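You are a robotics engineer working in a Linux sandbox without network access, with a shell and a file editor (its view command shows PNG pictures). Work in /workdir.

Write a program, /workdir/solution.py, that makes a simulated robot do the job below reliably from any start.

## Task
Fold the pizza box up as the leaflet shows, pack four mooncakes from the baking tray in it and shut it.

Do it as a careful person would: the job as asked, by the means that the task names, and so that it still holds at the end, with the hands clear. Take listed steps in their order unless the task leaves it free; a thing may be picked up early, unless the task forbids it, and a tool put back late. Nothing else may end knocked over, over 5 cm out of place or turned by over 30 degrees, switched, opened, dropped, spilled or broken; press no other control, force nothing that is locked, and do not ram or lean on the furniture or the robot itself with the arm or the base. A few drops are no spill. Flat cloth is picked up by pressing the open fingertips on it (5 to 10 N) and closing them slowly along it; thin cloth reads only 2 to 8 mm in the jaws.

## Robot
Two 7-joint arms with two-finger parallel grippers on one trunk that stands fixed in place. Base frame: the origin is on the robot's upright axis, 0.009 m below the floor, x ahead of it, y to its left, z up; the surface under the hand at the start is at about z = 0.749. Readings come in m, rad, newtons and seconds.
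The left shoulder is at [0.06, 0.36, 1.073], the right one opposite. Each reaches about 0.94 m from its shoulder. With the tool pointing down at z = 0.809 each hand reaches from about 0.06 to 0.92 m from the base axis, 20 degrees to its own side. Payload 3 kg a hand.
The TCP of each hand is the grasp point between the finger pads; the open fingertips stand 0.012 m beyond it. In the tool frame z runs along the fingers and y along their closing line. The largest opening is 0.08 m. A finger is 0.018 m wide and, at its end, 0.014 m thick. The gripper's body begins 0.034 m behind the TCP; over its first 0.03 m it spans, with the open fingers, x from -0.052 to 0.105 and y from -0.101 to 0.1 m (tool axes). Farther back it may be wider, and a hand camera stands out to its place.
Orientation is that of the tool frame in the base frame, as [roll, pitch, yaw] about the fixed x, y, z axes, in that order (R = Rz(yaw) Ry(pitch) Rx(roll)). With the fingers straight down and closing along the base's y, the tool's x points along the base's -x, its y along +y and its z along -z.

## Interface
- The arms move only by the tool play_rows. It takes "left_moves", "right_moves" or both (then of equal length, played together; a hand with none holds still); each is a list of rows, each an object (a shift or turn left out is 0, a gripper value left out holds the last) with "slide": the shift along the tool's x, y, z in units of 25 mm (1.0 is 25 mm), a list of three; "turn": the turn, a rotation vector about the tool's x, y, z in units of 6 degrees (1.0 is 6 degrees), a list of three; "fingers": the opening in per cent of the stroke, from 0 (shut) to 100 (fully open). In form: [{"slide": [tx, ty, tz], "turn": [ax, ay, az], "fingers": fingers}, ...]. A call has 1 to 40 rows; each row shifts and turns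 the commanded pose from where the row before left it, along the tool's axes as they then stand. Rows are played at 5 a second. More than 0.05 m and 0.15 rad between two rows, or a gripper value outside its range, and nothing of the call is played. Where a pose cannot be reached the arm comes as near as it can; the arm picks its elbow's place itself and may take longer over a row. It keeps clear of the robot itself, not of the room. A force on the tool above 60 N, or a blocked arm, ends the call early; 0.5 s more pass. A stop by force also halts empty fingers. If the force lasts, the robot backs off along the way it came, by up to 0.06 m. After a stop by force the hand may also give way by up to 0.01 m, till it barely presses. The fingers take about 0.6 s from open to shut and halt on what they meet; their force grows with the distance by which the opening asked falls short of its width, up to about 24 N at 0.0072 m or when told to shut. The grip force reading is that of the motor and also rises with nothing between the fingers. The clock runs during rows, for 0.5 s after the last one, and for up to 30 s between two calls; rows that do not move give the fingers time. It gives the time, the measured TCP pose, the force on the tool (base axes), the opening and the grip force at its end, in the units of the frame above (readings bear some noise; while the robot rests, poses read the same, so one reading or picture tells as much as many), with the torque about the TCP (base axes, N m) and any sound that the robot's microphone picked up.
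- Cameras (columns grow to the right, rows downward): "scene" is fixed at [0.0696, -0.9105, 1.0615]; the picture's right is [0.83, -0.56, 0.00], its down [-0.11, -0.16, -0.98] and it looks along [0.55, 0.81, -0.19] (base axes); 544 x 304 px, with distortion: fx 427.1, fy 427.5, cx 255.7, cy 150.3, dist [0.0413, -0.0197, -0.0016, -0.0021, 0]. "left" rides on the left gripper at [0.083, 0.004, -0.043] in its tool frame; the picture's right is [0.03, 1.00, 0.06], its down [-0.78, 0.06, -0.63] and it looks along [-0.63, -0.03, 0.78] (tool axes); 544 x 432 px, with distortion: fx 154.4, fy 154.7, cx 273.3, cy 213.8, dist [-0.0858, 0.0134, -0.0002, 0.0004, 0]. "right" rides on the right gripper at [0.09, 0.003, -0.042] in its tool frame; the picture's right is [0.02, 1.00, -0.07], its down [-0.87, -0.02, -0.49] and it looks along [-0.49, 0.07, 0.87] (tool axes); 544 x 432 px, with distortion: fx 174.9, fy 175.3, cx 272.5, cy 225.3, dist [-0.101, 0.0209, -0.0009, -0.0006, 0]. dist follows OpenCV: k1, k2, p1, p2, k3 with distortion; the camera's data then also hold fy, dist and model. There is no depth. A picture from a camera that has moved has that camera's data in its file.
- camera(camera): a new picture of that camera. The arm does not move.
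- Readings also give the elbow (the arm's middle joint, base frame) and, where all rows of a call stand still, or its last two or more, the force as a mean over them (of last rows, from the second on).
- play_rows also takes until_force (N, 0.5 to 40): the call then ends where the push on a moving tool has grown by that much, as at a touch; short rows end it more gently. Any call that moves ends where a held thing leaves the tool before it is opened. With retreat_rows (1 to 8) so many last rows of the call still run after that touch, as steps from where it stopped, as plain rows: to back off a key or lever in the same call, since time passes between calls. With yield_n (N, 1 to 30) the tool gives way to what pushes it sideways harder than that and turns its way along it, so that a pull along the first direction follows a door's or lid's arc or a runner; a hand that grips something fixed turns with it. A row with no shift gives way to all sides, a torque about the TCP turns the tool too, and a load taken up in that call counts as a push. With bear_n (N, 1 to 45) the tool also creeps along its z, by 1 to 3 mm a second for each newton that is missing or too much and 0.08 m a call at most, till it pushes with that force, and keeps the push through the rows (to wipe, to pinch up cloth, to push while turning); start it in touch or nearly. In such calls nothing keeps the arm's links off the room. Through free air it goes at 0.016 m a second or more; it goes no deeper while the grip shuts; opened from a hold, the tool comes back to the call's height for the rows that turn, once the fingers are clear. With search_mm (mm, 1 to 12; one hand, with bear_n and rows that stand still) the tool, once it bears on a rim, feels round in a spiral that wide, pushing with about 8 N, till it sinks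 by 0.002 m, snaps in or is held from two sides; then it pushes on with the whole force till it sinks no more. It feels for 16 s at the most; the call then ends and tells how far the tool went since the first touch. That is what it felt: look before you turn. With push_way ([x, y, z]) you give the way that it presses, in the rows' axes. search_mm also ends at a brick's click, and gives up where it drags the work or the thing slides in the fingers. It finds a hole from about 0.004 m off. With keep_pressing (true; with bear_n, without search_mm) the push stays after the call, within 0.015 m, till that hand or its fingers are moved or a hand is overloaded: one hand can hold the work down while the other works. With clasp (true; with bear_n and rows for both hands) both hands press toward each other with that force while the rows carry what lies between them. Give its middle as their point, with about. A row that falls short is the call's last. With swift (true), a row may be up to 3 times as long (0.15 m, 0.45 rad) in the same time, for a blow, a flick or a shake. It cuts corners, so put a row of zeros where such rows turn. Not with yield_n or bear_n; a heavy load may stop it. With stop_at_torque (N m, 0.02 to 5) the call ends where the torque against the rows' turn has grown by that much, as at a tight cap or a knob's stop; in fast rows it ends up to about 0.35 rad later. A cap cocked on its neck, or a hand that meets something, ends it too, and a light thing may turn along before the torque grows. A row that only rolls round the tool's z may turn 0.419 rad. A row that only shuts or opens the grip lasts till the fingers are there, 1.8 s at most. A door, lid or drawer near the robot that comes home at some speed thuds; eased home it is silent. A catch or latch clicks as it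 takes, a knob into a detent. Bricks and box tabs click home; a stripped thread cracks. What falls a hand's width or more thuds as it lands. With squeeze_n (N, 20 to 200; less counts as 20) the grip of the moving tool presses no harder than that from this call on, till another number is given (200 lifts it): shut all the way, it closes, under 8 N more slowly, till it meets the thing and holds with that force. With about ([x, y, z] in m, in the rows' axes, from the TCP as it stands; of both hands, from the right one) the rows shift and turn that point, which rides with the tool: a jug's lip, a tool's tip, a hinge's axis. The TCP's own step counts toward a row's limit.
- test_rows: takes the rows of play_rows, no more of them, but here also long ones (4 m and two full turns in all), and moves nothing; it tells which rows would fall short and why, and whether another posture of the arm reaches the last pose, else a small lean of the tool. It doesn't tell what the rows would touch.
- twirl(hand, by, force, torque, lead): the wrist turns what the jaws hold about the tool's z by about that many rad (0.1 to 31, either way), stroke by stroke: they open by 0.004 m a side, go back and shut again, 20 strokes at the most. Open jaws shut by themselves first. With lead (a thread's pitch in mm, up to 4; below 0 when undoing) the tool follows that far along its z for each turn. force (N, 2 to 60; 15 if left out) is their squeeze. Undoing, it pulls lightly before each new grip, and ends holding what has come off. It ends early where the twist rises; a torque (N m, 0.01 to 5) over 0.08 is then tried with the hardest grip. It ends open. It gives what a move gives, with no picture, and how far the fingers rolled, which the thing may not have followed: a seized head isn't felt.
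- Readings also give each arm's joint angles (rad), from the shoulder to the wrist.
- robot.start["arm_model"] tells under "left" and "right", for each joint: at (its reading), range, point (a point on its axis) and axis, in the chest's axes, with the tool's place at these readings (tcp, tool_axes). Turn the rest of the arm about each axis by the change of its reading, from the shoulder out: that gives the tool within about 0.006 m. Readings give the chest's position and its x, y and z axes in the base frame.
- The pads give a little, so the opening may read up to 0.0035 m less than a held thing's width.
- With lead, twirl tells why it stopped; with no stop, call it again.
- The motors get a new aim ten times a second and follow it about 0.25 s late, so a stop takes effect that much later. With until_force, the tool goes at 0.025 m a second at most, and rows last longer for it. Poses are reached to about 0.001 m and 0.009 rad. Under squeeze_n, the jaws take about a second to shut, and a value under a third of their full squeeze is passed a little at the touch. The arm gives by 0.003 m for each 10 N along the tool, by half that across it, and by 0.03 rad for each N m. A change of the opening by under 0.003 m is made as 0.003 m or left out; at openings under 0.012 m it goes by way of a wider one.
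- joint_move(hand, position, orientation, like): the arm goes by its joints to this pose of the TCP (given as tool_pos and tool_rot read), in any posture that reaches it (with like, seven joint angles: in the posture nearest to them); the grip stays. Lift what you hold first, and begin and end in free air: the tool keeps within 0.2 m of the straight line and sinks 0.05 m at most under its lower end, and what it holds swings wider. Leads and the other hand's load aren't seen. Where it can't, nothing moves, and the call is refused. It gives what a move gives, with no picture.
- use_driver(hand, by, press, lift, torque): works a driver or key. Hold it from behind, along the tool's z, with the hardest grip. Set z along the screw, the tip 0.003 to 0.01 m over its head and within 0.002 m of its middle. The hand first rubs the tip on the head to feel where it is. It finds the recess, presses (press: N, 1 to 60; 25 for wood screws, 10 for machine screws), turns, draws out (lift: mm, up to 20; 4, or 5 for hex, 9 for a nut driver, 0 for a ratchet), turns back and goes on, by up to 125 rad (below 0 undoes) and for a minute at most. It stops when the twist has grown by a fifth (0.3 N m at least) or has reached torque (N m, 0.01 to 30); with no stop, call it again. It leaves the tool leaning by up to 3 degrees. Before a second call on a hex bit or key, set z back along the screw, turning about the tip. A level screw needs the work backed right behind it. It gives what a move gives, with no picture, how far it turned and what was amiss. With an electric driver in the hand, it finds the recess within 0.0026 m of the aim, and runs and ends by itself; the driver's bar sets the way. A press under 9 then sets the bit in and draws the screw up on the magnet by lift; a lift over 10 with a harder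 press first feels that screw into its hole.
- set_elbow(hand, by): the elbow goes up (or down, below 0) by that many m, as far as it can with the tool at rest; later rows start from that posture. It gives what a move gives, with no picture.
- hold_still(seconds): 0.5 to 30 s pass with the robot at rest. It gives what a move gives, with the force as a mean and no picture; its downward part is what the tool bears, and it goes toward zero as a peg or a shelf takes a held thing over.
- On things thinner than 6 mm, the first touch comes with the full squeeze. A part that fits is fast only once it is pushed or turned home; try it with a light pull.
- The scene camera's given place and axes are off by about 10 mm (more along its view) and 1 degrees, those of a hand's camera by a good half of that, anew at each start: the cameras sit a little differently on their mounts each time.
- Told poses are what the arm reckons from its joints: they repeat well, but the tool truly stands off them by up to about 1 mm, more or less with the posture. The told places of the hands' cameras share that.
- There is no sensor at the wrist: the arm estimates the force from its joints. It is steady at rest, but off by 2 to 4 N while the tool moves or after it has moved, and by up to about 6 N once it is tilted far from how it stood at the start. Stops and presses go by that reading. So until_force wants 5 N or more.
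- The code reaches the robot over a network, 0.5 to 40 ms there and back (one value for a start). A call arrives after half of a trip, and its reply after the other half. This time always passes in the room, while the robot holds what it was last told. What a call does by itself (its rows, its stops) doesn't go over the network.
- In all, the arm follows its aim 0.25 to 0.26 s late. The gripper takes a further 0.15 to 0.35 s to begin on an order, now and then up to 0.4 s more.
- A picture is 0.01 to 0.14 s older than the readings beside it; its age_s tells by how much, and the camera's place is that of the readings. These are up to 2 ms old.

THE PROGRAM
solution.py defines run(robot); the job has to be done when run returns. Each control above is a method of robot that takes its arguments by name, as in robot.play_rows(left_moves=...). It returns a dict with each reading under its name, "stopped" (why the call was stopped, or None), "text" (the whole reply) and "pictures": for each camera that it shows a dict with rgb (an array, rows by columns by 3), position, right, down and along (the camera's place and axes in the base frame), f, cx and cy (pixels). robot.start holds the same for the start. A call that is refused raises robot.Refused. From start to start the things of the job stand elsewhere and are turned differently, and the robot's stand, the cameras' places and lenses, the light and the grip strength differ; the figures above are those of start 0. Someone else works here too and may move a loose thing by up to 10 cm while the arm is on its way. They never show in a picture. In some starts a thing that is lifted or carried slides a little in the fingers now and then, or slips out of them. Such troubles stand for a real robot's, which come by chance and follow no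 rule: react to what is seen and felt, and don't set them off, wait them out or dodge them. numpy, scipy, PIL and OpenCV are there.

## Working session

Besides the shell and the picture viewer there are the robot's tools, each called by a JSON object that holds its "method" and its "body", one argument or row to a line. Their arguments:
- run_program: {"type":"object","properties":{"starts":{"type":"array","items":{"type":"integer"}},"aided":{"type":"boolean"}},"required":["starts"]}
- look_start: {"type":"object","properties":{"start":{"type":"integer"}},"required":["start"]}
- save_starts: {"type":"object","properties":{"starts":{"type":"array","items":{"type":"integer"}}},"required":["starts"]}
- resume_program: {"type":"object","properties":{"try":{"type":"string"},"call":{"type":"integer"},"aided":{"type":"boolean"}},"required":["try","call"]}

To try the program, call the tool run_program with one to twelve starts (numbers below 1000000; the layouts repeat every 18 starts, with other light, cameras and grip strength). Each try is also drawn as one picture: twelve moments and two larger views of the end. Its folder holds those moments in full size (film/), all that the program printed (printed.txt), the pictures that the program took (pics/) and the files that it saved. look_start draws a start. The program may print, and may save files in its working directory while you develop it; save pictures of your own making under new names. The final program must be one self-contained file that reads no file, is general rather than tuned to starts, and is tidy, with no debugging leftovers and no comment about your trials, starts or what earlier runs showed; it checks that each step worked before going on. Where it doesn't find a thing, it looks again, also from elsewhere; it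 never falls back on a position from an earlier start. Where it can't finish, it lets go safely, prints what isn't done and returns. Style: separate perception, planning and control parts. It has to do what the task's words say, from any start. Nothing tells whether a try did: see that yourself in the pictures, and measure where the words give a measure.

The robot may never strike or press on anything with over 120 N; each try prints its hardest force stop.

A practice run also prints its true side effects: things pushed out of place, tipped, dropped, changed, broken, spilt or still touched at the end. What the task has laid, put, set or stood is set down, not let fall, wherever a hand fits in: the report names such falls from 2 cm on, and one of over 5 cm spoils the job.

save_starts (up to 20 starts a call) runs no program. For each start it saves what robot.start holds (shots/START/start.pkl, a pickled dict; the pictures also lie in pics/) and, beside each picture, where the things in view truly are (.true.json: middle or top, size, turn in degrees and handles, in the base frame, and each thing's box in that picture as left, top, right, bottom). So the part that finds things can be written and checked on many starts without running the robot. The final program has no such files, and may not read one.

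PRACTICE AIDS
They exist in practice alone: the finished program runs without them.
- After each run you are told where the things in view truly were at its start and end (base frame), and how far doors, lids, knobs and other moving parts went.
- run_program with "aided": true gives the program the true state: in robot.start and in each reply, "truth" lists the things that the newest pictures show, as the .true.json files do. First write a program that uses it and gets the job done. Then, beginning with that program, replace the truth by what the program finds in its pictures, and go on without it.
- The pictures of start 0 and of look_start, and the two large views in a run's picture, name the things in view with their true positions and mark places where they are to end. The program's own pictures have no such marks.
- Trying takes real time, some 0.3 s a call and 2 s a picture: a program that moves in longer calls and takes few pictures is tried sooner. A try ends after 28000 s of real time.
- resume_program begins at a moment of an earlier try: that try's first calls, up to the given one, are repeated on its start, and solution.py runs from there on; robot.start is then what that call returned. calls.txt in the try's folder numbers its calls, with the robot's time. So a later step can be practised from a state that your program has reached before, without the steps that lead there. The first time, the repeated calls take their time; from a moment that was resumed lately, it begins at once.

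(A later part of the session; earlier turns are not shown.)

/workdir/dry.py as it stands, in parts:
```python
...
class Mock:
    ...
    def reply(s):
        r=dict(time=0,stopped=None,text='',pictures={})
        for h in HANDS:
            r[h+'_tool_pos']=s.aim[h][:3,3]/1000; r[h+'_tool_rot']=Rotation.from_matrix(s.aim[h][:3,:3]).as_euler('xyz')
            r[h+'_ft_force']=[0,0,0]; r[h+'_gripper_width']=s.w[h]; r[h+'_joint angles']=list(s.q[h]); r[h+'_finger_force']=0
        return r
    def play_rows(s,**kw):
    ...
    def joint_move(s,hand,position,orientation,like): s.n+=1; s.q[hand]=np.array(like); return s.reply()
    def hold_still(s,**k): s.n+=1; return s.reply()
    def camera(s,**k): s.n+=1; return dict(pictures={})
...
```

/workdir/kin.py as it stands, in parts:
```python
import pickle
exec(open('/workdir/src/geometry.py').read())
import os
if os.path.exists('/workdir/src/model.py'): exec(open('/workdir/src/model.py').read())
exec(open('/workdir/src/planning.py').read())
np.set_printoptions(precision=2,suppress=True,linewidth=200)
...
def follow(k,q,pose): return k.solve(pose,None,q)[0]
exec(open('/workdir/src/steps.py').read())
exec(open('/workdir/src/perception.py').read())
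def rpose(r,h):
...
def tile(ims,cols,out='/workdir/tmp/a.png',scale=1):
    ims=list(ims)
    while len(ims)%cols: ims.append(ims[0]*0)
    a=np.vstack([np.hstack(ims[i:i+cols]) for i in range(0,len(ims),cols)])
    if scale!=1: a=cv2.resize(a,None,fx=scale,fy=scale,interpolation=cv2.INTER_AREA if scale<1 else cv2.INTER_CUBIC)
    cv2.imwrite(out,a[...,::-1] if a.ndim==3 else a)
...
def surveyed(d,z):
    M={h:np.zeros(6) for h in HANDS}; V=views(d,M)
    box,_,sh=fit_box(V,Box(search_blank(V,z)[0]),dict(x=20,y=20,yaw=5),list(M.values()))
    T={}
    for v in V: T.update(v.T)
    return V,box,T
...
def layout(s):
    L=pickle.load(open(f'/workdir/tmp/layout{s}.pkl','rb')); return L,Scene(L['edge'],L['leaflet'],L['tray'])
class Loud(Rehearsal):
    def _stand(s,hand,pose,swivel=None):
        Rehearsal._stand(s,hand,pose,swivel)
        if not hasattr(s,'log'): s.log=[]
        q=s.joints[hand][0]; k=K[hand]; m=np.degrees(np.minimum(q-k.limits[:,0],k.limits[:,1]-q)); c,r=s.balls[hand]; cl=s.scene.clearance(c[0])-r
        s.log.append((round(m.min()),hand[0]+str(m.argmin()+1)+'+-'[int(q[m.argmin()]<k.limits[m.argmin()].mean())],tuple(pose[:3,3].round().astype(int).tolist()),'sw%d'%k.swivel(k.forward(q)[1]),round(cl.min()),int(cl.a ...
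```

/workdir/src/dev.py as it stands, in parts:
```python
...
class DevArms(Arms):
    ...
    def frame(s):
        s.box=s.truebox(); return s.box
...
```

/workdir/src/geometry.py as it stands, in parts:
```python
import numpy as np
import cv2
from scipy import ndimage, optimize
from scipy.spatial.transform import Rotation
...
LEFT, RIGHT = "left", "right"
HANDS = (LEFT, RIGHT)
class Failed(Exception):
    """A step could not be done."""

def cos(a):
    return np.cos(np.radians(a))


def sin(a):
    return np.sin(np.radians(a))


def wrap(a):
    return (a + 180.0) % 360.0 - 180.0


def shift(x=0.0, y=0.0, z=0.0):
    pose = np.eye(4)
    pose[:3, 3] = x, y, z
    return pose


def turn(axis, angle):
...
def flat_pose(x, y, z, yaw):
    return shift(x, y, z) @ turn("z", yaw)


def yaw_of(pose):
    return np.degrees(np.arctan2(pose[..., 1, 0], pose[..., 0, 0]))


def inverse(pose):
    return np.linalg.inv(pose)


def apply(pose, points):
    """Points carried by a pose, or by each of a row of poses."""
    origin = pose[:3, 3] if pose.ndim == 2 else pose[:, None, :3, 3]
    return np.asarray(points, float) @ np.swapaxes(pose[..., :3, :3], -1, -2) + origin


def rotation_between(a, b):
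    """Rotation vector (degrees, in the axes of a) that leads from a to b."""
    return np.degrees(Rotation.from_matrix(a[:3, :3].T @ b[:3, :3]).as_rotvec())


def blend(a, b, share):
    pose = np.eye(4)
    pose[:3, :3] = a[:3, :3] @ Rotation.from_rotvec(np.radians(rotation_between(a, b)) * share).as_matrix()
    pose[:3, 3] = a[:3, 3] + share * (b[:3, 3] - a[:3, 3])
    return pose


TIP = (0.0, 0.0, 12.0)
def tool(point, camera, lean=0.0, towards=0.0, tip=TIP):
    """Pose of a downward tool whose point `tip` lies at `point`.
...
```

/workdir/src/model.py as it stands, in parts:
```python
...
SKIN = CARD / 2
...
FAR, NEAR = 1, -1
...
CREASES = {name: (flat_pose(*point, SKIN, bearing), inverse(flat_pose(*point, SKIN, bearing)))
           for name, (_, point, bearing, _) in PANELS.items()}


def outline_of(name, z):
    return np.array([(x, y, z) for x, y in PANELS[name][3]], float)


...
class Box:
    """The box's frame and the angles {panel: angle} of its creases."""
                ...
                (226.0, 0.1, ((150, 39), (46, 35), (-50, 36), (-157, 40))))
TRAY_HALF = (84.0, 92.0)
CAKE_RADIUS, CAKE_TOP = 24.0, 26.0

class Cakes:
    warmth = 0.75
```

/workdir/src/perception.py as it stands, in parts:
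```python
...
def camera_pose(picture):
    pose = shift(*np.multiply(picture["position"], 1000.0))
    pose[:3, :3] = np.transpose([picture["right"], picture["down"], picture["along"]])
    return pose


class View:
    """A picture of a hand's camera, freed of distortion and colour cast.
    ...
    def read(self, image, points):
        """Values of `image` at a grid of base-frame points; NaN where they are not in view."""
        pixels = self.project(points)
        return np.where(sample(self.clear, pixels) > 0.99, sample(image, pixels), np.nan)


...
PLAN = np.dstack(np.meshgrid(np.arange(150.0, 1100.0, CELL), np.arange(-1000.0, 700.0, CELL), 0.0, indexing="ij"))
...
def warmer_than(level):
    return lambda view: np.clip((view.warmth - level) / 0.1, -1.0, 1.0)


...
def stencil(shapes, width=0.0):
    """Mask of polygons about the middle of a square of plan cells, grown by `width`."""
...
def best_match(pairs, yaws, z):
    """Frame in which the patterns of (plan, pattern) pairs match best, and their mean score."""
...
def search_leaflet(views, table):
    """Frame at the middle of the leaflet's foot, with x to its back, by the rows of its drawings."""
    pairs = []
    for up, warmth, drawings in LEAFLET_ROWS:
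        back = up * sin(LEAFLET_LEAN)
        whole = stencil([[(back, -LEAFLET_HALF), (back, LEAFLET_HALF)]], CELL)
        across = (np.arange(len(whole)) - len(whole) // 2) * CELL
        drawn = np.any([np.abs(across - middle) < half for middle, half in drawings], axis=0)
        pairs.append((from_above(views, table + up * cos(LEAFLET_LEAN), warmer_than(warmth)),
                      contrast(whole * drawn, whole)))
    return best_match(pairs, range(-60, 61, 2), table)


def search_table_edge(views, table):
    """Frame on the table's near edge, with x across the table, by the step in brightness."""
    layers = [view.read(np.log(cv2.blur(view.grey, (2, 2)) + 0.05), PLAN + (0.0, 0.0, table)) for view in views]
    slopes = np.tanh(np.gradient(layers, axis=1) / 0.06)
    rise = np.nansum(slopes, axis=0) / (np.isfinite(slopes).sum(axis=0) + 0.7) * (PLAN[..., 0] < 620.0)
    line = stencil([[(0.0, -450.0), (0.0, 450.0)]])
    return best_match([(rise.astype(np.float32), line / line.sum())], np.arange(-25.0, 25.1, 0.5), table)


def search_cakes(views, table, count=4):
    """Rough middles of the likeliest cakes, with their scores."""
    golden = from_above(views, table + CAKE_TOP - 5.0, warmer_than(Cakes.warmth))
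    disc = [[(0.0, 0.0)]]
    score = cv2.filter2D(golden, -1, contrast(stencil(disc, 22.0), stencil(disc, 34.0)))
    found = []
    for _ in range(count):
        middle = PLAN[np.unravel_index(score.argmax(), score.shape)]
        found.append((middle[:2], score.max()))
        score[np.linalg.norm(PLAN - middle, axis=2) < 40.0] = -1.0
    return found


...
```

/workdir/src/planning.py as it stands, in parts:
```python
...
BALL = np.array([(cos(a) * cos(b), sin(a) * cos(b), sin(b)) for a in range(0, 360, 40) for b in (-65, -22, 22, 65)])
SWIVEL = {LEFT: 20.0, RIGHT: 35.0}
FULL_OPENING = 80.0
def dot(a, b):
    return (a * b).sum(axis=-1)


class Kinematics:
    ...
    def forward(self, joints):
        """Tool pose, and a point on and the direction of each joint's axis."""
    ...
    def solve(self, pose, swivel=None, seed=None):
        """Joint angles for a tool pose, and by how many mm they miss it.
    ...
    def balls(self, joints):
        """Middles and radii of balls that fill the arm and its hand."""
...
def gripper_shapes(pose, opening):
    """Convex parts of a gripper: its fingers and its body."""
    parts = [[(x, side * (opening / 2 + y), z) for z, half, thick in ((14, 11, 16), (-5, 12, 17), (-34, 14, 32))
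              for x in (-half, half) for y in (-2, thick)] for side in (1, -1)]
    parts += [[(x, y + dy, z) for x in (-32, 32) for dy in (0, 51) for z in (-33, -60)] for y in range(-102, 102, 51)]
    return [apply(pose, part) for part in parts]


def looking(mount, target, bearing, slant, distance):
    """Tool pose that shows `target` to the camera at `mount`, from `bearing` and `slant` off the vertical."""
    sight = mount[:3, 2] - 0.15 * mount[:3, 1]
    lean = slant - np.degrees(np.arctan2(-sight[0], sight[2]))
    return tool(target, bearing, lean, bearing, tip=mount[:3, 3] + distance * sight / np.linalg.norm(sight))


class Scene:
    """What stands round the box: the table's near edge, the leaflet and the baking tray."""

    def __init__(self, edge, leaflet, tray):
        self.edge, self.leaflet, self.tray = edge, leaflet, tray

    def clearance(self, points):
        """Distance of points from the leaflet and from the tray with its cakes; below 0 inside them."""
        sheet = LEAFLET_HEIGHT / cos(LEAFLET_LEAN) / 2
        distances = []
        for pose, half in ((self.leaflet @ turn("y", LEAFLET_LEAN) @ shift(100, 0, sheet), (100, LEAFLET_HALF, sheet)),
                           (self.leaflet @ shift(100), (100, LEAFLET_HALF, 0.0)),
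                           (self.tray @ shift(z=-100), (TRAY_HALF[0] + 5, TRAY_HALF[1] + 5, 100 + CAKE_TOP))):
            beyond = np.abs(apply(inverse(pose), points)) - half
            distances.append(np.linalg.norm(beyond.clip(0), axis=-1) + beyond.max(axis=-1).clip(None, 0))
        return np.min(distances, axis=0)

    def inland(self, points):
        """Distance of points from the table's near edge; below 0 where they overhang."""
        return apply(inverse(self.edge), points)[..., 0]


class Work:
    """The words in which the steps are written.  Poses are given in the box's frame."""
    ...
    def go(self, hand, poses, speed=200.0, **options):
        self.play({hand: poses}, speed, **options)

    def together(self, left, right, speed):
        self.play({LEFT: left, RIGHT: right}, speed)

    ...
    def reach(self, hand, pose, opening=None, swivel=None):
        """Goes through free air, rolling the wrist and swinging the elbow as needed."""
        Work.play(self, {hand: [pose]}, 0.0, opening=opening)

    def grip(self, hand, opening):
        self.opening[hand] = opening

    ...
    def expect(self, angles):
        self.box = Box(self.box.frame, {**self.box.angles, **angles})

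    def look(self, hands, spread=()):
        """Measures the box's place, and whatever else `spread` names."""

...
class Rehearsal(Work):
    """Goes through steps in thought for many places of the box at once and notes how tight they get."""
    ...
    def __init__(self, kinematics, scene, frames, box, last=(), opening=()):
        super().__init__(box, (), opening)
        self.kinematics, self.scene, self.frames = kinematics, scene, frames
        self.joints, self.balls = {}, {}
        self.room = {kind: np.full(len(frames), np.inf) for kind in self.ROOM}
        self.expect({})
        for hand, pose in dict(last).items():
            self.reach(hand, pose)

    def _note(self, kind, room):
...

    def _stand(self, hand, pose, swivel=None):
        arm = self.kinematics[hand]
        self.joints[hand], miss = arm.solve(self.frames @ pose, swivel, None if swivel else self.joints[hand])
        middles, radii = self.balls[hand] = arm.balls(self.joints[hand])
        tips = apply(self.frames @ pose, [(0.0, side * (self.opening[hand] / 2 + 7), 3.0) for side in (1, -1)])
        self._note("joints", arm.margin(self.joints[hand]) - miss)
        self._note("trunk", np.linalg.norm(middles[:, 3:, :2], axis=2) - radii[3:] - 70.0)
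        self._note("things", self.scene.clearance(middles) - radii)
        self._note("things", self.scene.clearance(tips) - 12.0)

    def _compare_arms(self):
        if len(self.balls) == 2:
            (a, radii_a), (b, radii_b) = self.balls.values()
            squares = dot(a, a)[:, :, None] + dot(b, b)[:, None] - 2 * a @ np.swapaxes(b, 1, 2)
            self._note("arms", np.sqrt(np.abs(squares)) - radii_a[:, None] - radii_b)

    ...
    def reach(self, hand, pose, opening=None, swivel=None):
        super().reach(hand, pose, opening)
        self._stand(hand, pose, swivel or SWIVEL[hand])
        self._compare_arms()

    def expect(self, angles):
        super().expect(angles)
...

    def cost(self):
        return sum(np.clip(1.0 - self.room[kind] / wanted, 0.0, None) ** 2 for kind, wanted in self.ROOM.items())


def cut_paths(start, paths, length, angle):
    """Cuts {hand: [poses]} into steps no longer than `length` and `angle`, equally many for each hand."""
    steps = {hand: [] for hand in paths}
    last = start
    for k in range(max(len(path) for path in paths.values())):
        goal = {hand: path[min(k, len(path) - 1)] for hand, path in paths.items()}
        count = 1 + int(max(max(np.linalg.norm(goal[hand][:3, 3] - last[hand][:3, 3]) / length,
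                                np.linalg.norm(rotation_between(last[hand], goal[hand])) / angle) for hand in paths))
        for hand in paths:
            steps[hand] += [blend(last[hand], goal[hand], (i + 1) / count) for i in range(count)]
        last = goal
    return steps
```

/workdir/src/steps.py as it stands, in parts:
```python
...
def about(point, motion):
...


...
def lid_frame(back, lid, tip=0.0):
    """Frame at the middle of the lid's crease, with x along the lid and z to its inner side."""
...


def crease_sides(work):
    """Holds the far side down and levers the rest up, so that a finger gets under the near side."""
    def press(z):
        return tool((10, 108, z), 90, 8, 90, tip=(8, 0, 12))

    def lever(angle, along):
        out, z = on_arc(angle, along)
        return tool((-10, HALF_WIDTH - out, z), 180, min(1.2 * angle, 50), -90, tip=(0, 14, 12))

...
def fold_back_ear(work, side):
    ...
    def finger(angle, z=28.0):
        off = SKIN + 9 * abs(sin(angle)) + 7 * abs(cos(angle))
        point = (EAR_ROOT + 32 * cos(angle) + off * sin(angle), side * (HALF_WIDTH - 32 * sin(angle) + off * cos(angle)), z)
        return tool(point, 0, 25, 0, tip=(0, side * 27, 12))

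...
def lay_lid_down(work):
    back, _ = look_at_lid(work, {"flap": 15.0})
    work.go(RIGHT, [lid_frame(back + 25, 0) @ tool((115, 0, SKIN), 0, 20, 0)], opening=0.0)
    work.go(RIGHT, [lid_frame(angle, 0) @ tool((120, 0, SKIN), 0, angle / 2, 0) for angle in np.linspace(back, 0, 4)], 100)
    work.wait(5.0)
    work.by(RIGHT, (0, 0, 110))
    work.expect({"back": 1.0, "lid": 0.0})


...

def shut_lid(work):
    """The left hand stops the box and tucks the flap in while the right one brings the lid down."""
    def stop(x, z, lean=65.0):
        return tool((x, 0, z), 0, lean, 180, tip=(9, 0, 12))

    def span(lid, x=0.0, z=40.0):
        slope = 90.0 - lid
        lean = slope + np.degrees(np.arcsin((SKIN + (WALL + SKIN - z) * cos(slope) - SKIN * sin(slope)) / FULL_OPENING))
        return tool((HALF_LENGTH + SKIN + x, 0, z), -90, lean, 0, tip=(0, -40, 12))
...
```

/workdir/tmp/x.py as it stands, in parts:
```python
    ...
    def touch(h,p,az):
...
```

```bash
cd /workdir; python3 - <<'E'
s=open('src/model.py').read()
i=s.index('class Cakes:')
s=s[:i]+'''class Cakes:
    """Equal upright cylinders, by the middles of their feet."""

    warmth = 0.6
    RIM = np.array([(cos(angle), sin(angle), 0.0) for angle in np.arange(0.0, 360.0, 7.2)])
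    through = np.array([0.0, 0.0, 1.0])

    def __init__(self, feet, radius=CAKE_RADIUS, height=CAKE_TOP - TRAY_FLOOR):
        self.feet, self.radius, self.height = np.array(feet, float), radius, height
        rims = np.tile(self.RIM, (len(feet), 1))
        self.marks = np.repeat(np.arange(len(feet)), len(self.RIM)), rims, 0.02 * np.cross(self.through, rims)

    def changed(self, change):
        """The cakes after a change of radius, height and (axis, number of a cake)."""
        moves = [[change.get((axis, number), 0.0) for axis in "xyz"] for number in range(len(self.feet))]
        return Cakes(self.feet + moves, self.radius + change.get("radius", 0.0), self.height + change.get("height", 0.0))

    def carry(self, numbers, points):
        return self.feet[numbers] + points * (self.radius, self.radius, self.height)

    def slabs(self):
        return [self.carry(number, np.r_[self.RIM, self.RIM + self.through]) for number in range(len(self.feet))]
'''
s=s.replace('TRAY_HALF = (84.0, 92.0)','TRAY_HALF, TRAY_FLOOR, TRAY_RIM = (84.0, 92.0), 4.0, 12.0')
open('src/model.py','w').write(s)
s=open('src/perception.py').read()
s=s.replace('fit_box','fit_outline').replace('warmer_than(Cakes.warmth))','warmer_than(warmth))').replace('def search_cakes(views, table, count=4):','def search_cakes(views, table, count=4, warmth=0.75):')
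open('src/perception.py','w').write(s)
s=open('kin.py').read().replace('fit_box','fit_outline'); open('kin.py','w').write(s)

s=open('src/planning.py').read()
s=s.replace('''    def grip(self, hand, opening):
        self.opening''','''    def carry(self, route):
        """Takes the box, with both hands as they stand to it, through a row of frames."""

    def grip(self, hand, opening):
        self.opening''')
s=s.replace('''        self.room = {kind: np.full(len(frames), np.inf) for kind in self.ROOM}
        self.expect({})
        for hand, pose in dict(last).items():
            self.reach(hand, pose)
''','''        self.room = dict.fromkeys(self.ROOM, np.inf)
        for hand, pose in dict(last).items():
            self.reach(hand, pose)
''')
i=s.index('    def cost(self):'); j=s.index('def cut_paths')
s=s[:i]+'''    def carry(self, route):
        for self.frames in route:
            for hand, pose in self.last.items():
                self._stand(hand, pose)
            self._compare_arms()
            self.expect({})

    def cost(self, step, *arguments):
        """How badly a step lacks room; 0 where it has plenty, 1 or more where something would touch."""
        self.room = dict.fromkeys(self.ROOM, np.inf)
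        self.expect({})
        step(self, *arguments)
        return sum(np.clip(1.0 - self.room[kind] / wanted, 0.0, None) ** 2 for kind, wanted in self.ROOM.items())


def frames_at(places, z):
    return np.array([flat_pose(x, y, z, yaw) for x, y, yaw in places])


def place_of(frame):
    return np.array([frame[0, 3], frame[1, 3], wrap(yaw_of(frame) + 90.0) - 90.0])


def places_round(middle, steps, counts):
    spans = [step * np.arange(-count, count + 1) for step, count in zip(steps, counts)]
    return middle + np.stack(np.meshgrid(*spans), axis=-1).reshape(-1, 3)


def choose_place(kinematics, scene, work, steps, held):
    """The frame, near the present one if possible, in which the box leaves most room for the steps."""
    here, z = place_of(work.box.frame), work.box.frame[2, 3]

    def best(places):
        travel = np.linalg.norm((places - here) * (1.0, 1.0, 3.0), axis=1)
        cost = 0.02 * (travel > 0) + 0.0004 * travel + (travel / 900.0) ** 2
        if held:
            route = [frames_at(here + share * (places - here), z) for share in (0.35, 0.7, 1.0)]
            trial = Rehearsal(kinematics, scene, route[0], work.box, work.last, work.opening)
            cost += trial.cost(Rehearsal.carry, route)
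        else:
            trial = Rehearsal(kinematics, scene, frames_at(places, z), work.box)
        return places[(cost + sum(trial.cost(*step) for step in steps)).argmin()]

    rough = best(places_round(here if held else (530.0, -150.0, -90.0), (24.0, 44.0, 8.0), (4, 4, 4)))
    return frames_at([best(places_round(rough, (7.0, 12.0, 2.5), (3, 3, 3)))], z)[0]


'''+s[j:]
open('src/planning.py','w').write(s)

s=open('src/steps.py').read()
s=s.replace('''def crease_sides(work):''','''def slide_blank(work, side, bearings, route):
    """Sets a shut hand loosely into two opposite notches of the flat blank and takes it along a route."""
    def nested(edges, bearing):
        pose = tool((0, 0, 0), bearing)
        corners, normals = np.moveaxis(np.multiply(edges, (1.0, side)), 1, 0)
        off = 1.5 + np.abs(normals @ pose[:2, :2]) @ (9.0, 14.0)
        return shift(*np.linalg.solve(normals, dot(corners, normals) + off)) @ pose

    left, right = (nested(edges, bearing) for edges, bearing in zip(NOTCHES, bearings))
    work.reach(LEFT, shift(z=110) @ left, 0.0)
    work.reach(RIGHT, shift(z=110) @ right, 0.0)
    work.look(HANDS)
    work.together([shift(z=15) @ left], [shift(z=15) @ right], 150)
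    work.together([shift(z=0.3) @ left], [shift(z=0.3) @ right], 30)
    work.carry(route)
    work.together([shift(z=15) @ left], [shift(z=15) @ right], 40)
    work.together([shift(z=130) @ left], [shift(z=130) @ right], 200)


def plan_slide(kinematics, scene, box, goal):
    """Arguments of slide_blank that bring the blank to the frame `goal` with most room."""
    start, end, z = place_of(box.frame), place_of(goal), goal[2, 3]
    bends = places_round(0.0, (50.0, 50.0, 0.3 * (end - start)[2]), (1, 1, 1))
    route = [frames_at(start + share * (end - start) + 2 * share * (1 - share) * bends, z)
             for share in np.linspace(0.1, 1.0, 10)]
    options = []
    for side, *bearings in itertools.product((FAR, NEAR), (-130.0, -90.0, -50.0), (-130.0, -90.0, -50.0)):
        trial = Rehearsal(kinematics, scene, frames_at(start + 0 * bends, z), box)
        cost = trial.cost(slide_blank, side, bearings, route[:0]) + 0.001 * np.abs(np.add(bearings, 90.0)).sum()
        trial.together([shift(z=-130) @ trial.last[LEFT]], [shift(z=-130) @ trial.last[RIGHT]], 200)
        cost += sum(trial.cost(Rehearsal.carry, [frames]) for frames in route) / 3 + 0.0002 * np.abs(bends).sum(axis=1)
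        options.append((cost.min(), side, bearings, [frames[cost.argmin()] for frames in route]))
    return min(options, key=lambda option: option[0])[1:]


def crease_sides(work):''')
s=s.replace('''    work.go(RIGHT, [lid_frame(back + 25, 0) @ tool((115, 0, SKIN), 0, 20, 0)], opening=0.0)''','''    work.reach(RIGHT, lid_frame(back + 25, 0) @ tool((115, 0, SKIN), 0, 20, 0), 0.0)''')
s=s.replace('''        return tool(point, 0, 25, 0, tip=(0, side * 27, 12))''','''        return about(point, turn("x", min(side, 0) * (90 - angle) / 9)) @ tool(point, 0, 25, 0, tip=(0, side * 27, 12))''')
s=s.replace('''def shut_lid(work):''','''SLOTS = ((30.0, 30.0), (30.0, -30.0), (-30.0, 30.0), (-30.0, -30.0))


def slot_bearing(slot):
    """Bearing with which the fingers pass between the cakes beside a slot."""
    return 180.0 + 45.0 * np.sign(slot[0] * slot[1])


def visit_slots(work):
    for slot in SLOTS:
        work.reach(LEFT, tool((*slot, 12), slot_bearing(slot)), 56.0)


def shut_lid(work):''')
open('src/steps.py','w').write(s)
s=open('src/model.py').read()
s=s.replace('''def outline_of''','''# Two opposite notches in the blank's outline, each as a point on and the outward normal of its two edges.
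NOTCHES = ((((-143.5, -90.0), (-1.0, 0.0)), ((-150.0, -78.0), (0.0, -1.0))),
           (((139.2, 100.0), (1.0, 0.0)), ((151.5, 97.0), (-0.532, 0.847))))


def outline_of''',1).replace('''PANELS.items()}


# Two''','''PANELS.items()}
# Two''')
open('src/model.py','w').write(s)
s=open('src/geometry.py').read(); open('src/geometry.py','w').write('import itertools\n\n'+s.replace('import numpy as np\nimport cv2','import cv2\nimport numpy as np'))
E
cat > tmp/plan.py <<'E'
from kin import *
import time,sys
G=[[(crease_sides,),(raise_sides,),(fold_front_ears,)],[(raise_front,),(lock_front,)],[(fold_back_ear,FAR),(fold_back_ear,NEAR)],[(crease_back,)],[(crease_near_wing,)],[(crease_flap,),(lay_lid_down,),(square_wing,FAR),(square_wing,NEAR)],[(raise_lid,),(visit_slots,),(shut_lid,)]]
def tight(R): return ' '.join('%s%.0f'%(k[:2],np.min(v)) for k,v in R.room.items() if np.min(v)<.6*R.ROOM[k])
for s in map(int,sys.argv[1:]):
    L,sc=layout(s); W=Work(Box(L['blank'])); t=time.time(); print(s,*place_of(L['blank']).round().astype(int),end=' ')
    for i,g in enumerate(G):
        F=choose_place(K,sc,W,g+(G[1] if i==0 else []),i>0)
        if not np.allclose(F,W.box.frame): print('|%d>'%i,*place_of(F).round().astype(int),end=' ')
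        if i==0:
            side,b,route=plan_slide(K,sc,W.box,F); R=Rehearsal(K,sc,W.box.frame[None],W.box); R.cost(slide_blank,side,b,[r[None] for r in route]); print('slide',side,*map(int,b),tight(R),end=' ')
        W.box=Box(F,W.box.angles); R=Rehearsal(K,sc,F[None],W.box,W.last,W.opening)
        for st in g:
            R.cost(*st); st[0](W,*st[1:])
            if tight(R): print('[%s %s]'%(st[0].__name__,tight(R)),end=' ')
    print('%.0fs'%(time.time()-t))
E
(./q tmp/plan.py 0 1 2 3 4 5 6 7 8 > tmp/o1 &  ./q tmp/plan.py 9 10 11 12 13 14 15 16 17 > tmp/o2; wait); cat tmp/o1 tmp/o2
```

```text
0 562 -139 -69 |0> 506 -214 -104 slide -1 -90 -90 jo-41 |1> 568 -278 -95 |4> 575 -278 -87 |6> 548 -222 -82 29s
1 492 -52 -70 |0> 461 -114 -96 slide -1 -90 -90 jo-21 |1> 571 -266 -100 |4> 585 -278 -90 |6> 527 -234 -90 30s
2 503 -211 -106 |0> 451 -270 -100 slide 1 -90 -90  |1> 496 -334 -98 |2> 513 -346 -92 |4> 513 -358 -89 |5> 554 -338 -89 |6> 492 -262 -89 30s
3 547 -152 -84 |0> 516 -114 -92 slide 1 -90 -90  |1> 585 -254 -100 |4> 599 -266 -89 |6> 548 -222 -81 30s
4 557 -193 -155 |0> 489 -294 -106 slide 1 -50 -50 bo3 ed-79 |1> 496 -326 -102 |2> 517 -358 -94 |4> 524 -358 -91 |5> 558 -338 -88 |6> 489 -262 -88 29s
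5 557 0 -89 |0> 616 -118 -103 slide 1 -90 -90  |1> 661 -170 -98 |3> 610 -170 -97 |4> 620 -170 -86 |6> 610 -158 -86 29s
6 532 -189 -137 |0> 458 -302 -116 slide 1 -90 -90 th-2 bo2 ed-5 |1> 465 -334 -114 |2> 506 -358 -92 |4> 513 -358 -89 |5> 554 -338 -89 |6> 492 -262 -88 28s
7 535 -112 -95 |0> 516 -194 -104 slide 1 -90 -90  |1> 550 -282 -103 |2> 564 -282 -98 |4> 574 -294 -90 |6> 523 -238 -90 28s
8 532 -240 -99 |0> 465 -258 -106 slide 1 -90 -90 th14 |1> 465 -334 -114 |2> 496 -378 -92 |5> 551 -346 -90 |6> 482 -270 -89 30s
9 528 -246 -66 |0> 499 -238 -104 slide 1 -130 -90  |1> 544 -302 -92 |4> 551 -302 -87 |6> 500 -258 -80 29s
10 597 -179 -95 |0> 527 -250 -109 slide 1 -90 -90  |1> 548 -270 -112 |2> 579 -270 -100 |4> 586 -282 -90 |6> 535 -226 -90 30s
11 610 -244 -98 |0> 520 -258 -108 slide 1 -90 -90  |1> 558 -278 -100 |2> 565 -278 -98 |4> 575 -290 -90 |6> 524 -234 -90 29s
12 549 -170 -69 |0> 513 -270 -106 slide 1 -90 -90  |1> 537 -302 -97 |2> 544 -302 -94 |4> 551 -314 -88 |6> 506 -250 -88 29s
13 489 -173 -96 |0> 451 -302 -116 slide 1 -90 -90  |1> 461 -334 -116 |2> 499 -346 -89 |4> 499 -346 -86 |5> 557 -346 -89 [lay_lid_down ar16] |6> 499 -258 -89 28s
14 641 -210 -121 |0> 537 -294 -104 slide 1 -90 -90  |2> 547 -306 -96 |4> 554 -306 -88 |6> 557 -210 -87 29s
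15 459 -280 -103 |0> 496 -282 -112 slide 1 -90 -90  |1> 517 -302 -108 |2> 541 -314 -95 |4> 548 -326 -90 |5> 558 -326 -90 |6> 524 -238 -106 29s
16 491 -81 -99 |0> 561 -170 -108 slide 1 -90 -90  |1> 602 -226 -106 |4> 619 -238 -90 |6> 578 -194 -90 29s
17 475 -211 -112 |0> 509 -226 -111 slide 1 -130 -90  [raise_front ar18] |2> 554 -226 -92 |4> 571 -238 -84 |6> 537 -226 -84 28s
```

```bash
cd /workdir; python3 - <<'E'
s=open('src/planning.py').read()
s=s.replace('cost = 0.02 * (travel > 0)','cost = 0.1 * (travel > 0)')
s=s.replace('''the table's near edge, the leaflet''','''the table's edges, the leaflet''').replace('''    def __init__(self, edge, leaflet, tray):
        self.edge, self.leaflet, self.tray = edge, leaflet, tray''','''    def __init__(self, edges, leaflet, tray):
        self.edges, self.leaflet, self.tray = edges, leaflet, tray''').replace('''from the table's near edge; below 0 where they overhang."""
        return apply(inverse(self.edge), points)[..., 0]''','''from the table's edges; below 0 where they overhang."""
        return np.min([apply(inverse(edge), points)[..., 0] for edge in self.edges], axis=0)''')
open('src/planning.py','w').write(s)
s=open('src/perception.py').read()
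i=s.index('def search_table_edge'); j=s.index('def search_cakes')
s=s[:i]+'''def search_table_edge(views, table, inward, within):
    """Frame on an edge of the table, by the step in brightness; its x points about to the bearing `inward`."""
    layers = [view.read(np.log(cv2.blur(view.grey, (2, 2)) + 0.05), PLAN + (0.0, 0.0, table)) for view in views]
    slopes = np.tanh(np.tensordot((cos(inward), sin(inward)), np.gradient(layers, axis=(1, 2)), 1) / 0.06)
    rise = np.nansum(slopes, axis=0) / (np.isfinite(slopes).sum(axis=0) + 0.7) * within
    line = stencil([[(0.0, -400.0), (0.0, 400.0)]])
    return best_match([(rise.astype(np.float32), line / line.sum())], inward + np.arange(-25.0, 25.1, 0.5), table)


'''+s[j:]
open('src/perception.py','w').write(s)
s=open('kin.py').read().replace("Scene(L['edge'],","Scene([L['edge']],"); open('kin.py','w').write(s)
E
cat > tmp/q.py <<'E'
from kin import *
for s,z in ((0,749.25),(4,733.0),(9,736.3),(15,739.15)):
    V,box,T=surveyed(f'055_start{s}',z)
    for a,w in ((0,PLAN[...,0]<500),(90,PLAN[...,1]<-450)):
        E,sc=search_table_edge(V,z,a,w); print(s,E[:2,3],yaw_of(E).round(1),'%.2f'%sc,end='   ')
    P=np.array([t['centre'] for t in V[6].truth if t['name']=='mooncake'])*1000+(0,0,10)
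    print('warmth cake',V[6].read(cv2.blur(V[6].warmth,(7,7)),P[None]).mean().round(2),'card',np.nanmean([v.read(v.warmth,apply(box.frame,[[(0,0,0)]])) for v in V[6:]]).round(2))
L,sc=layout(0); B=Box(L['blank']); side,b,route=plan_slide(K,sc,B,flat_pose(506,-214,749,-104))
for side in (1,-1):
    R=Loud(K,sc,B.frame[None],B); R.cost(slide_blank,side,b,[r[None] for r in route]); print(R.room); print([l for l in R.log if l[0]<15 or l[4]<10][:6])
E
./q tmp/q.py
```

```text
0 [ 334. -424.] 8.5 0.81   0 [ 782. -764.] 99.0 0.72   warmth cake 0.95 card 0.46
4 [382. 172.] -3.5 0.52   4 [ 674. -876.] 86.0 0.60   warmth cake 1.68 card 0.45
9 [ 298. -436.] 2.0 0.84   9 [ 710. -836.] 91.5 0.77   warmth cake 1.05 card 0.36
15 [ 250. -168.] 0.0 0.71   15 [ 650. -824.] 90.0 0.70   warmth cake 1.39 card 0.42
{'joints': array([17.61]), 'arms': array([157.58]), 'trunk': array([196.47]), 'things': array([-0.45]), 'box': array([16.42]), 'edge': array([59.43])}
[(41, 'r2+', (155, 119, 27), 'sw35', 7, 21), (39, 'r2+', (155, 119, 12), 'sw35', 0, 21), (39, 'r2+', (155, 119, 12), 'sw35', 1, 21), (40, 'r2+', (155, 119, 12), 'sw34', 5, 21)]
{'joints': array([-42.47]), 'arms': array([197.61]), 'trunk': array([254.85]), 'things': array([19.3]), 'box': array([16.42]), 'edge': array([59.43])}
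[(12, 'r4+', (155, -119, 12), 'sw23', 328, 33), (8, 'r4+', (155, -119, 12), 'sw21', 330, 33), (6, 'r4+', (155, -119, 27), 'sw19', 333, 33), (-1, 'r4+', (155, -119, 84), 'sw13', 368, 33), (-2, 'r4+', (155, -119, 142), 'sw33', 368, 33)]
```

```bash
cd /workdir; python3 - <<'E'
s=open('src/planning.py').read()
i=s.index('    def carry(self, route):\n        for self.frames'); j=s.index('def frames_at')
s=s[:i]+'''    def carry(self, route):
        self._settle(1.0)
        for self.frames in route:
            for hand, pose in self.last.items():
                self._stand(hand, pose)
            self._compare_arms()
            self.expect({})
            self._settle(0.35)

    def cost(self, step, *arguments):
        """How badly a step lacks room; 0 where it has plenty, 1 or more where something would touch."""
        self.lack = 0.0
        self.expect({})
        step(self, *arguments)
        self._settle(1.0)
        return self.lack


'''+s[j:]
s=s.replace('''    def _stand(self''','''    def _settle(self, weight):
        for kind, wanted in self.ROOM.items():
            self.lack = self.lack + weight * np.clip(1.0 - self.room[kind] / wanted, 0.0, None) ** 2
            self.room[kind] = np.inf

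    def _stand(self''').replace('''        self.room = dict.fromkeys(self.ROOM, np.inf)
''','''        self.room, self.lack = dict.fromkeys(self.ROOM, np.inf), 0.0
''')
open('src/planning.py','w').write(s)
s=open('src/steps.py').read()
i=s.index('def plan_slide'); j=s.index('def crease_sides')
s=s[:i]+'''def plan_slide(kinematics, scene, box, goal):
    """Arguments of slide_blank that bring the blank to the frame `goal`, or as far as there is room."""
    start, z = place_of(box.frame), goal[2, 3]
    way = place_of(goal) - start
    bends = places_round(0.0, (50.0, 50.0, 0.3 * way[2]), (1, 1, 1))
    bends, parts = np.tile(bends, (3, 1)), np.repeat((1.0, 0.6, 0.3), len(bends))
    route = [frames_at(start + parts[:, None] * share * (way + 2 * (1 - share) * bends), z)
             for share in np.linspace(0.1, 1.0, 10)]
    options = []
    for side, *bearings in itertools.product((FAR, NEAR), (-130.0, -90.0, -50.0), (-130.0, -90.0, -50.0)):
        trial = Rehearsal(kinematics, scene, frames_at(start + 0 * bends, z), box)
        cost = (trial.cost(slide_blank, side, bearings, route) + 0.6 * np.sqrt(1.0 - parts)
                + 0.001 * np.abs(np.add(bearings, 90.0)).sum() + 0.0002 * np.abs(bends).sum(axis=1))
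        options.append((cost.min(), side, bearings, [frames[cost.argmin()] for frames in route]))
    return min(options, key=lambda option: option[0])[1:]


'''+s[j:]
open('src/steps.py','w').write(s)
s=open('kin.py').read()
s=s.replace('''class Loud(Rehearsal):
''','''class Loud(Rehearsal):
    def _settle(s,w):
        s.worst={k:min(np.min(v),getattr(s,'worst',{}).get(k,np.inf)) for k,v in s.room.items()}; Rehearsal._settle(s,w)
    def cost(s,*a): s.worst={}; return Rehearsal.cost(s,*a)
''')
open('kin.py','w').write(s)
s=open('tmp/plan.py').read().replace('R.room.items','R.worst.items').replace('Rehearsal(','Loud(').replace('''        if i==0:
''','''        for _ in range(3*(i==0)):
            if np.allclose(F,W.box.frame): break
''').replace("tight(R),end=' ')\n        W.box","tight(R),end=' '); W.box=Box(route[-1])\n        W.box")
open('tmp/plan.py','w').write(s)
E
(./q tmp/plan.py 0 4 > tmp/o1 &  ./q tmp/plan.py 1 6 > tmp/o2; wait); cat tmp/o1 tmp/o2
cat > src/control.py <<'E'
# ---------------------------------------------------------------------------
# Control
# ---------------------------------------------------------------------------

ROWS_A_SECOND, ROWS_A_CALL = 5.0, 40


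class Arms:
    """Plays paths of tool poses in the base frame and keeps the latest readings."""

    def __init__(self, robot, kinematics):
        self.robot = robot
        self.kinematics = kinematics
        self.reading = robot.start
        self.aim = {hand: self.pose(hand) for hand in HANDS}
        self.clicks = 0

    def pose(self, hand):
        pose = shift(*np.multiply(self.reading[hand + "_tool_pos"], 1000.0))
        pose[:3, :3] = Rotation.from_euler("xyz", self.reading[hand + "_tool_rot"]).as_matrix()
        return pose

    def joints(self, hand):
        return np.array(self.reading[hand + "_joint angles"], float)

    def opening(self, hand):
        return 1000.0 * self.reading[hand + "_gripper_width"]

    def lag(self, hand):
        """How far the tool is held off its aim."""
        return self.pose(hand)[:3, 3] - self.aim[hand][:3, 3]

    def _note(self, reply):
        self.reading = reply
        self.clicks += reply["text"].count("click")

    def _rows(self, hand, poses):
        return [{"slide": (apply(inverse(a), b[:3, 3]) / 25.0).tolist(), "turn": (rotation_between(a, b) / 6.0).tolist()}
                for a, b in zip([self.aim[hand]] + poses, poses)]

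    def move(self, paths, speed=200.0, spin=40.0, opening=None, **options):
        """Moves the hands along {hand: [poses]} at `speed` mm/s and `spin` degrees/s at most."""
        steps = cut_paths(self.aim, paths, speed / ROWS_A_SECOND, spin / ROWS_A_SECOND)
        for first in range(0, len(next(iter(steps.values()))), ROWS_A_CALL):
            part = {hand: poses[first:first + ROWS_A_CALL] for hand, poses in steps.items()}
            rows = {hand + "_moves": self._rows(hand, poses) for hand, poses in part.items()}
            if opening is not None and first == 0:
                for moves in rows.values():
                    moves[0]["fingers"] = 100.0 * opening / FULL_OPENING
            self._note(self.robot.play_rows(**rows, **options))
            short = self.reading["stopped"] or ("out of reach" in self.reading["text"] and "out of reach")
            for hand, poses in part.items():
                self.aim[hand] = self.pose(hand) if short else poses[-1]
            if short:
                raise Stopped("a move ended early (%s)" % short)

    def grip(self, hand, opening):
        self._note(self.robot.play_rows(**{hand + "_moves": [{"fingers": 100.0 * opening / FULL_OPENING}, {}, {}]}))

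    def wait(self, seconds):
        self._note(self.robot.hold_still(seconds=seconds))

    def reach(self, hand, pose, opening=None, swivel=None):
        """Goes straight to a pose; the wrist rolls the way round that its range allows."""
        arm, start, swivel = self.kinematics[hand], self.aim[hand], swivel or SWIVEL[hand]
        roll = wrap(yaw_of(inverse(start) @ pose))
        needed = -arm.side * np.degrees(arm.solve(pose, swivel)[0][6] - self.joints(hand)[6])
        roll += 360.0 * round((needed - roll) / 360.0)
        self.move({hand: [blend(start, pose @ turn("z", -roll), share) @ turn("z", share * roll)
                          for share in (1 / 3, 2 / 3, 1.0)]}, opening=opening)
        if abs(arm.swivel(arm.forward(self.joints(hand))[1]) - swivel) > 4.0:
            self._note(self.robot.joint_move(
                hand=hand, position=(pose[:3, 3] / 1000.0).tolist(),
                orientation=Rotation.from_matrix(pose[:3, :3]).as_euler("xyz").tolist(),
                like=arm.solve(pose, swivel, self.joints(hand))[0].tolist()))

    def feel_down(self, hand, depth):
        """Lowers a hand until it touches, and gives the height of its tips there."""
        try:
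            self.move({hand: [shift(z=-depth) @ self.aim[hand]]}, 15.0, until_force=7.0)
        except Stopped:
            self.move({hand: [shift(z=-2.5) @ self.aim[hand]]}, 15.0)
            if self.lag(hand)[2] > 1.3:
                return apply(self.pose(hand), TIP)[2]
        raise Failed("the blank was not felt where it was seen")


class Eyes:
    """Takes the hands' pictures and keeps what has been learnt about the cameras' mounts."""

    def __init__(self, arms, pictures):
        self.arms = arms
        self.mounts = {hand: inverse(arms.pose(hand)) @ camera_pose(pictures[hand]) for hand in HANDS}
        self.corrections = {hand: np.zeros(6) for hand in HANDS}

    def view(self, hand, picture=None):
        arms, other = self.arms, RIGHT if hand == LEFT else LEFT
        hiding = [shape for each in HANDS for shape in gripper_shapes(arms.pose(each), arms.opening(each))]
        hiding += [middle + 1.15 * radius * BALL for middle, radius in zip(*arms.kinematics[other].balls(arms.joints(other)))]
        return View(picture or arms.robot.camera(camera=hand)["pictures"][hand], self.corrections[hand], hiding)

    def look_at(self, hand, target, bearing, slant, distance):
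        self.arms.reach(hand, looking(self.mounts[hand], target, bearing, slant, distance), FULL_OPENING)
        return self.view(hand)


class Bench(Work):
    """Carries the steps out with the robot."""

    def __init__(self, arms, eyes, box):
        super().__init__(box, {hand: inverse(box.frame) @ arms.aim[hand] for hand in HANDS})
        self.arms, self.eyes = arms, eyes
        self.slip = {}

    def _in_base(self, hand, pose):
        return self.box.frame @ pose @ self.slip.get(hand, np.eye(4))

    def believe(self, box):
        """Takes a new measure of the box; a hand that holds it goes on holding it where it does."""
        self.box = box
        for hand, aim in self.arms.aim.items():
            if hand in self.slip:
                self.slip[hand] = inverse(box.frame @ self.last[hand]) @ aim
            else:
                self.last[hand] = inverse(box.frame) @ aim

    def play(self, paths, speed, spin=40.0, opening=None):
        self.arms.move({hand: [self._in_base(hand, pose) for pose in path] for hand, path in paths.items()},
                       speed, spin, opening)
        super().play(paths, speed, spin, opening)

    def reach(self, hand, pose, opening=None, swivel=None):
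        self.arms.reach(hand, self._in_base(hand, pose), opening, swivel)
        super().reach(hand, pose, opening)

    def carry(self, route):
        paths = {hand: [frame @ inverse(self.box.frame) @ self.arms.aim[hand] for frame in route] for hand in HANDS}
        self.arms.move(paths, 60.0, 15.0)
        self.box = Box(route[-1], self.box.angles)

    def grip(self, hand, opening):
        self.arms.grip(hand, opening)
        self.last[hand] = self.last[hand] @ self.slip.pop(hand, np.eye(4))
        super().grip(hand, opening)

    def pinch(self, hand, part, thickness=(1.5, 5.0)):
        self.arms.grip(hand, 0.0)
        self.slip.setdefault(hand, np.eye(4))
        super().pinch(hand, part, thickness)
        self.require(thickness[0] < self.arms.opening(hand) < thickness[1], "the fingers missed the " + part)

    def wait(self, seconds):
        self.arms.wait(seconds)

    def look(self, hands, spread=()):
        views = [self.eyes.view(hand) for hand in hands]
        box, _, share = fit_outline(views, self.box, {"x": 3.0, "y": 3.0, "yaw": 1.5, **dict(spread)})
        self.require(share > 0.4, "the box does not look as it should")
        self.believe(box)
        return share

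    def require(self, condition, problem):
        if not condition:
            raise Failed(problem)
E
python3 - <<'E'
s=open('/workdir/src/geometry.py').read()
s=s.replace('''def cos(a)''','''class Stopped(Failed):
    """The robot ended a move early."""


def cos(a)''',1); open('/workdir/src/geometry.py','w').write(s)
E
```

```text
0 562 -139 -69 |0> 506 -214 -104 slide -1 -90 -90  slide 1 -90 -90  |1> 568 -278 -95 |4> 575 -278 -87 |6> 548 -222 -82 35s
4 557 -193 -155 |0> 489 -294 -106 slide 1 -50 -50 bo3 ed-79 |1> 496 -326 -102 |2> 517 -358 -94 |5> 558 -338 -89 |6> 489 -262 -88 31s
1 492 -52 -70 |0> 461 -114 -96 slide 1 -130 -90  [raise_front ar18] |2> 502 -114 -77 |4> 519 -114 -69 32s
6 532 -189 -137 |0> 458 -302 -116 slide 1 -90 -90 th-2 bo2 ed-5 |1> 465 -334 -114 |2> 506 -358 -92 |5> 561 -346 -84 |6> 503 -258 -76 31s
```

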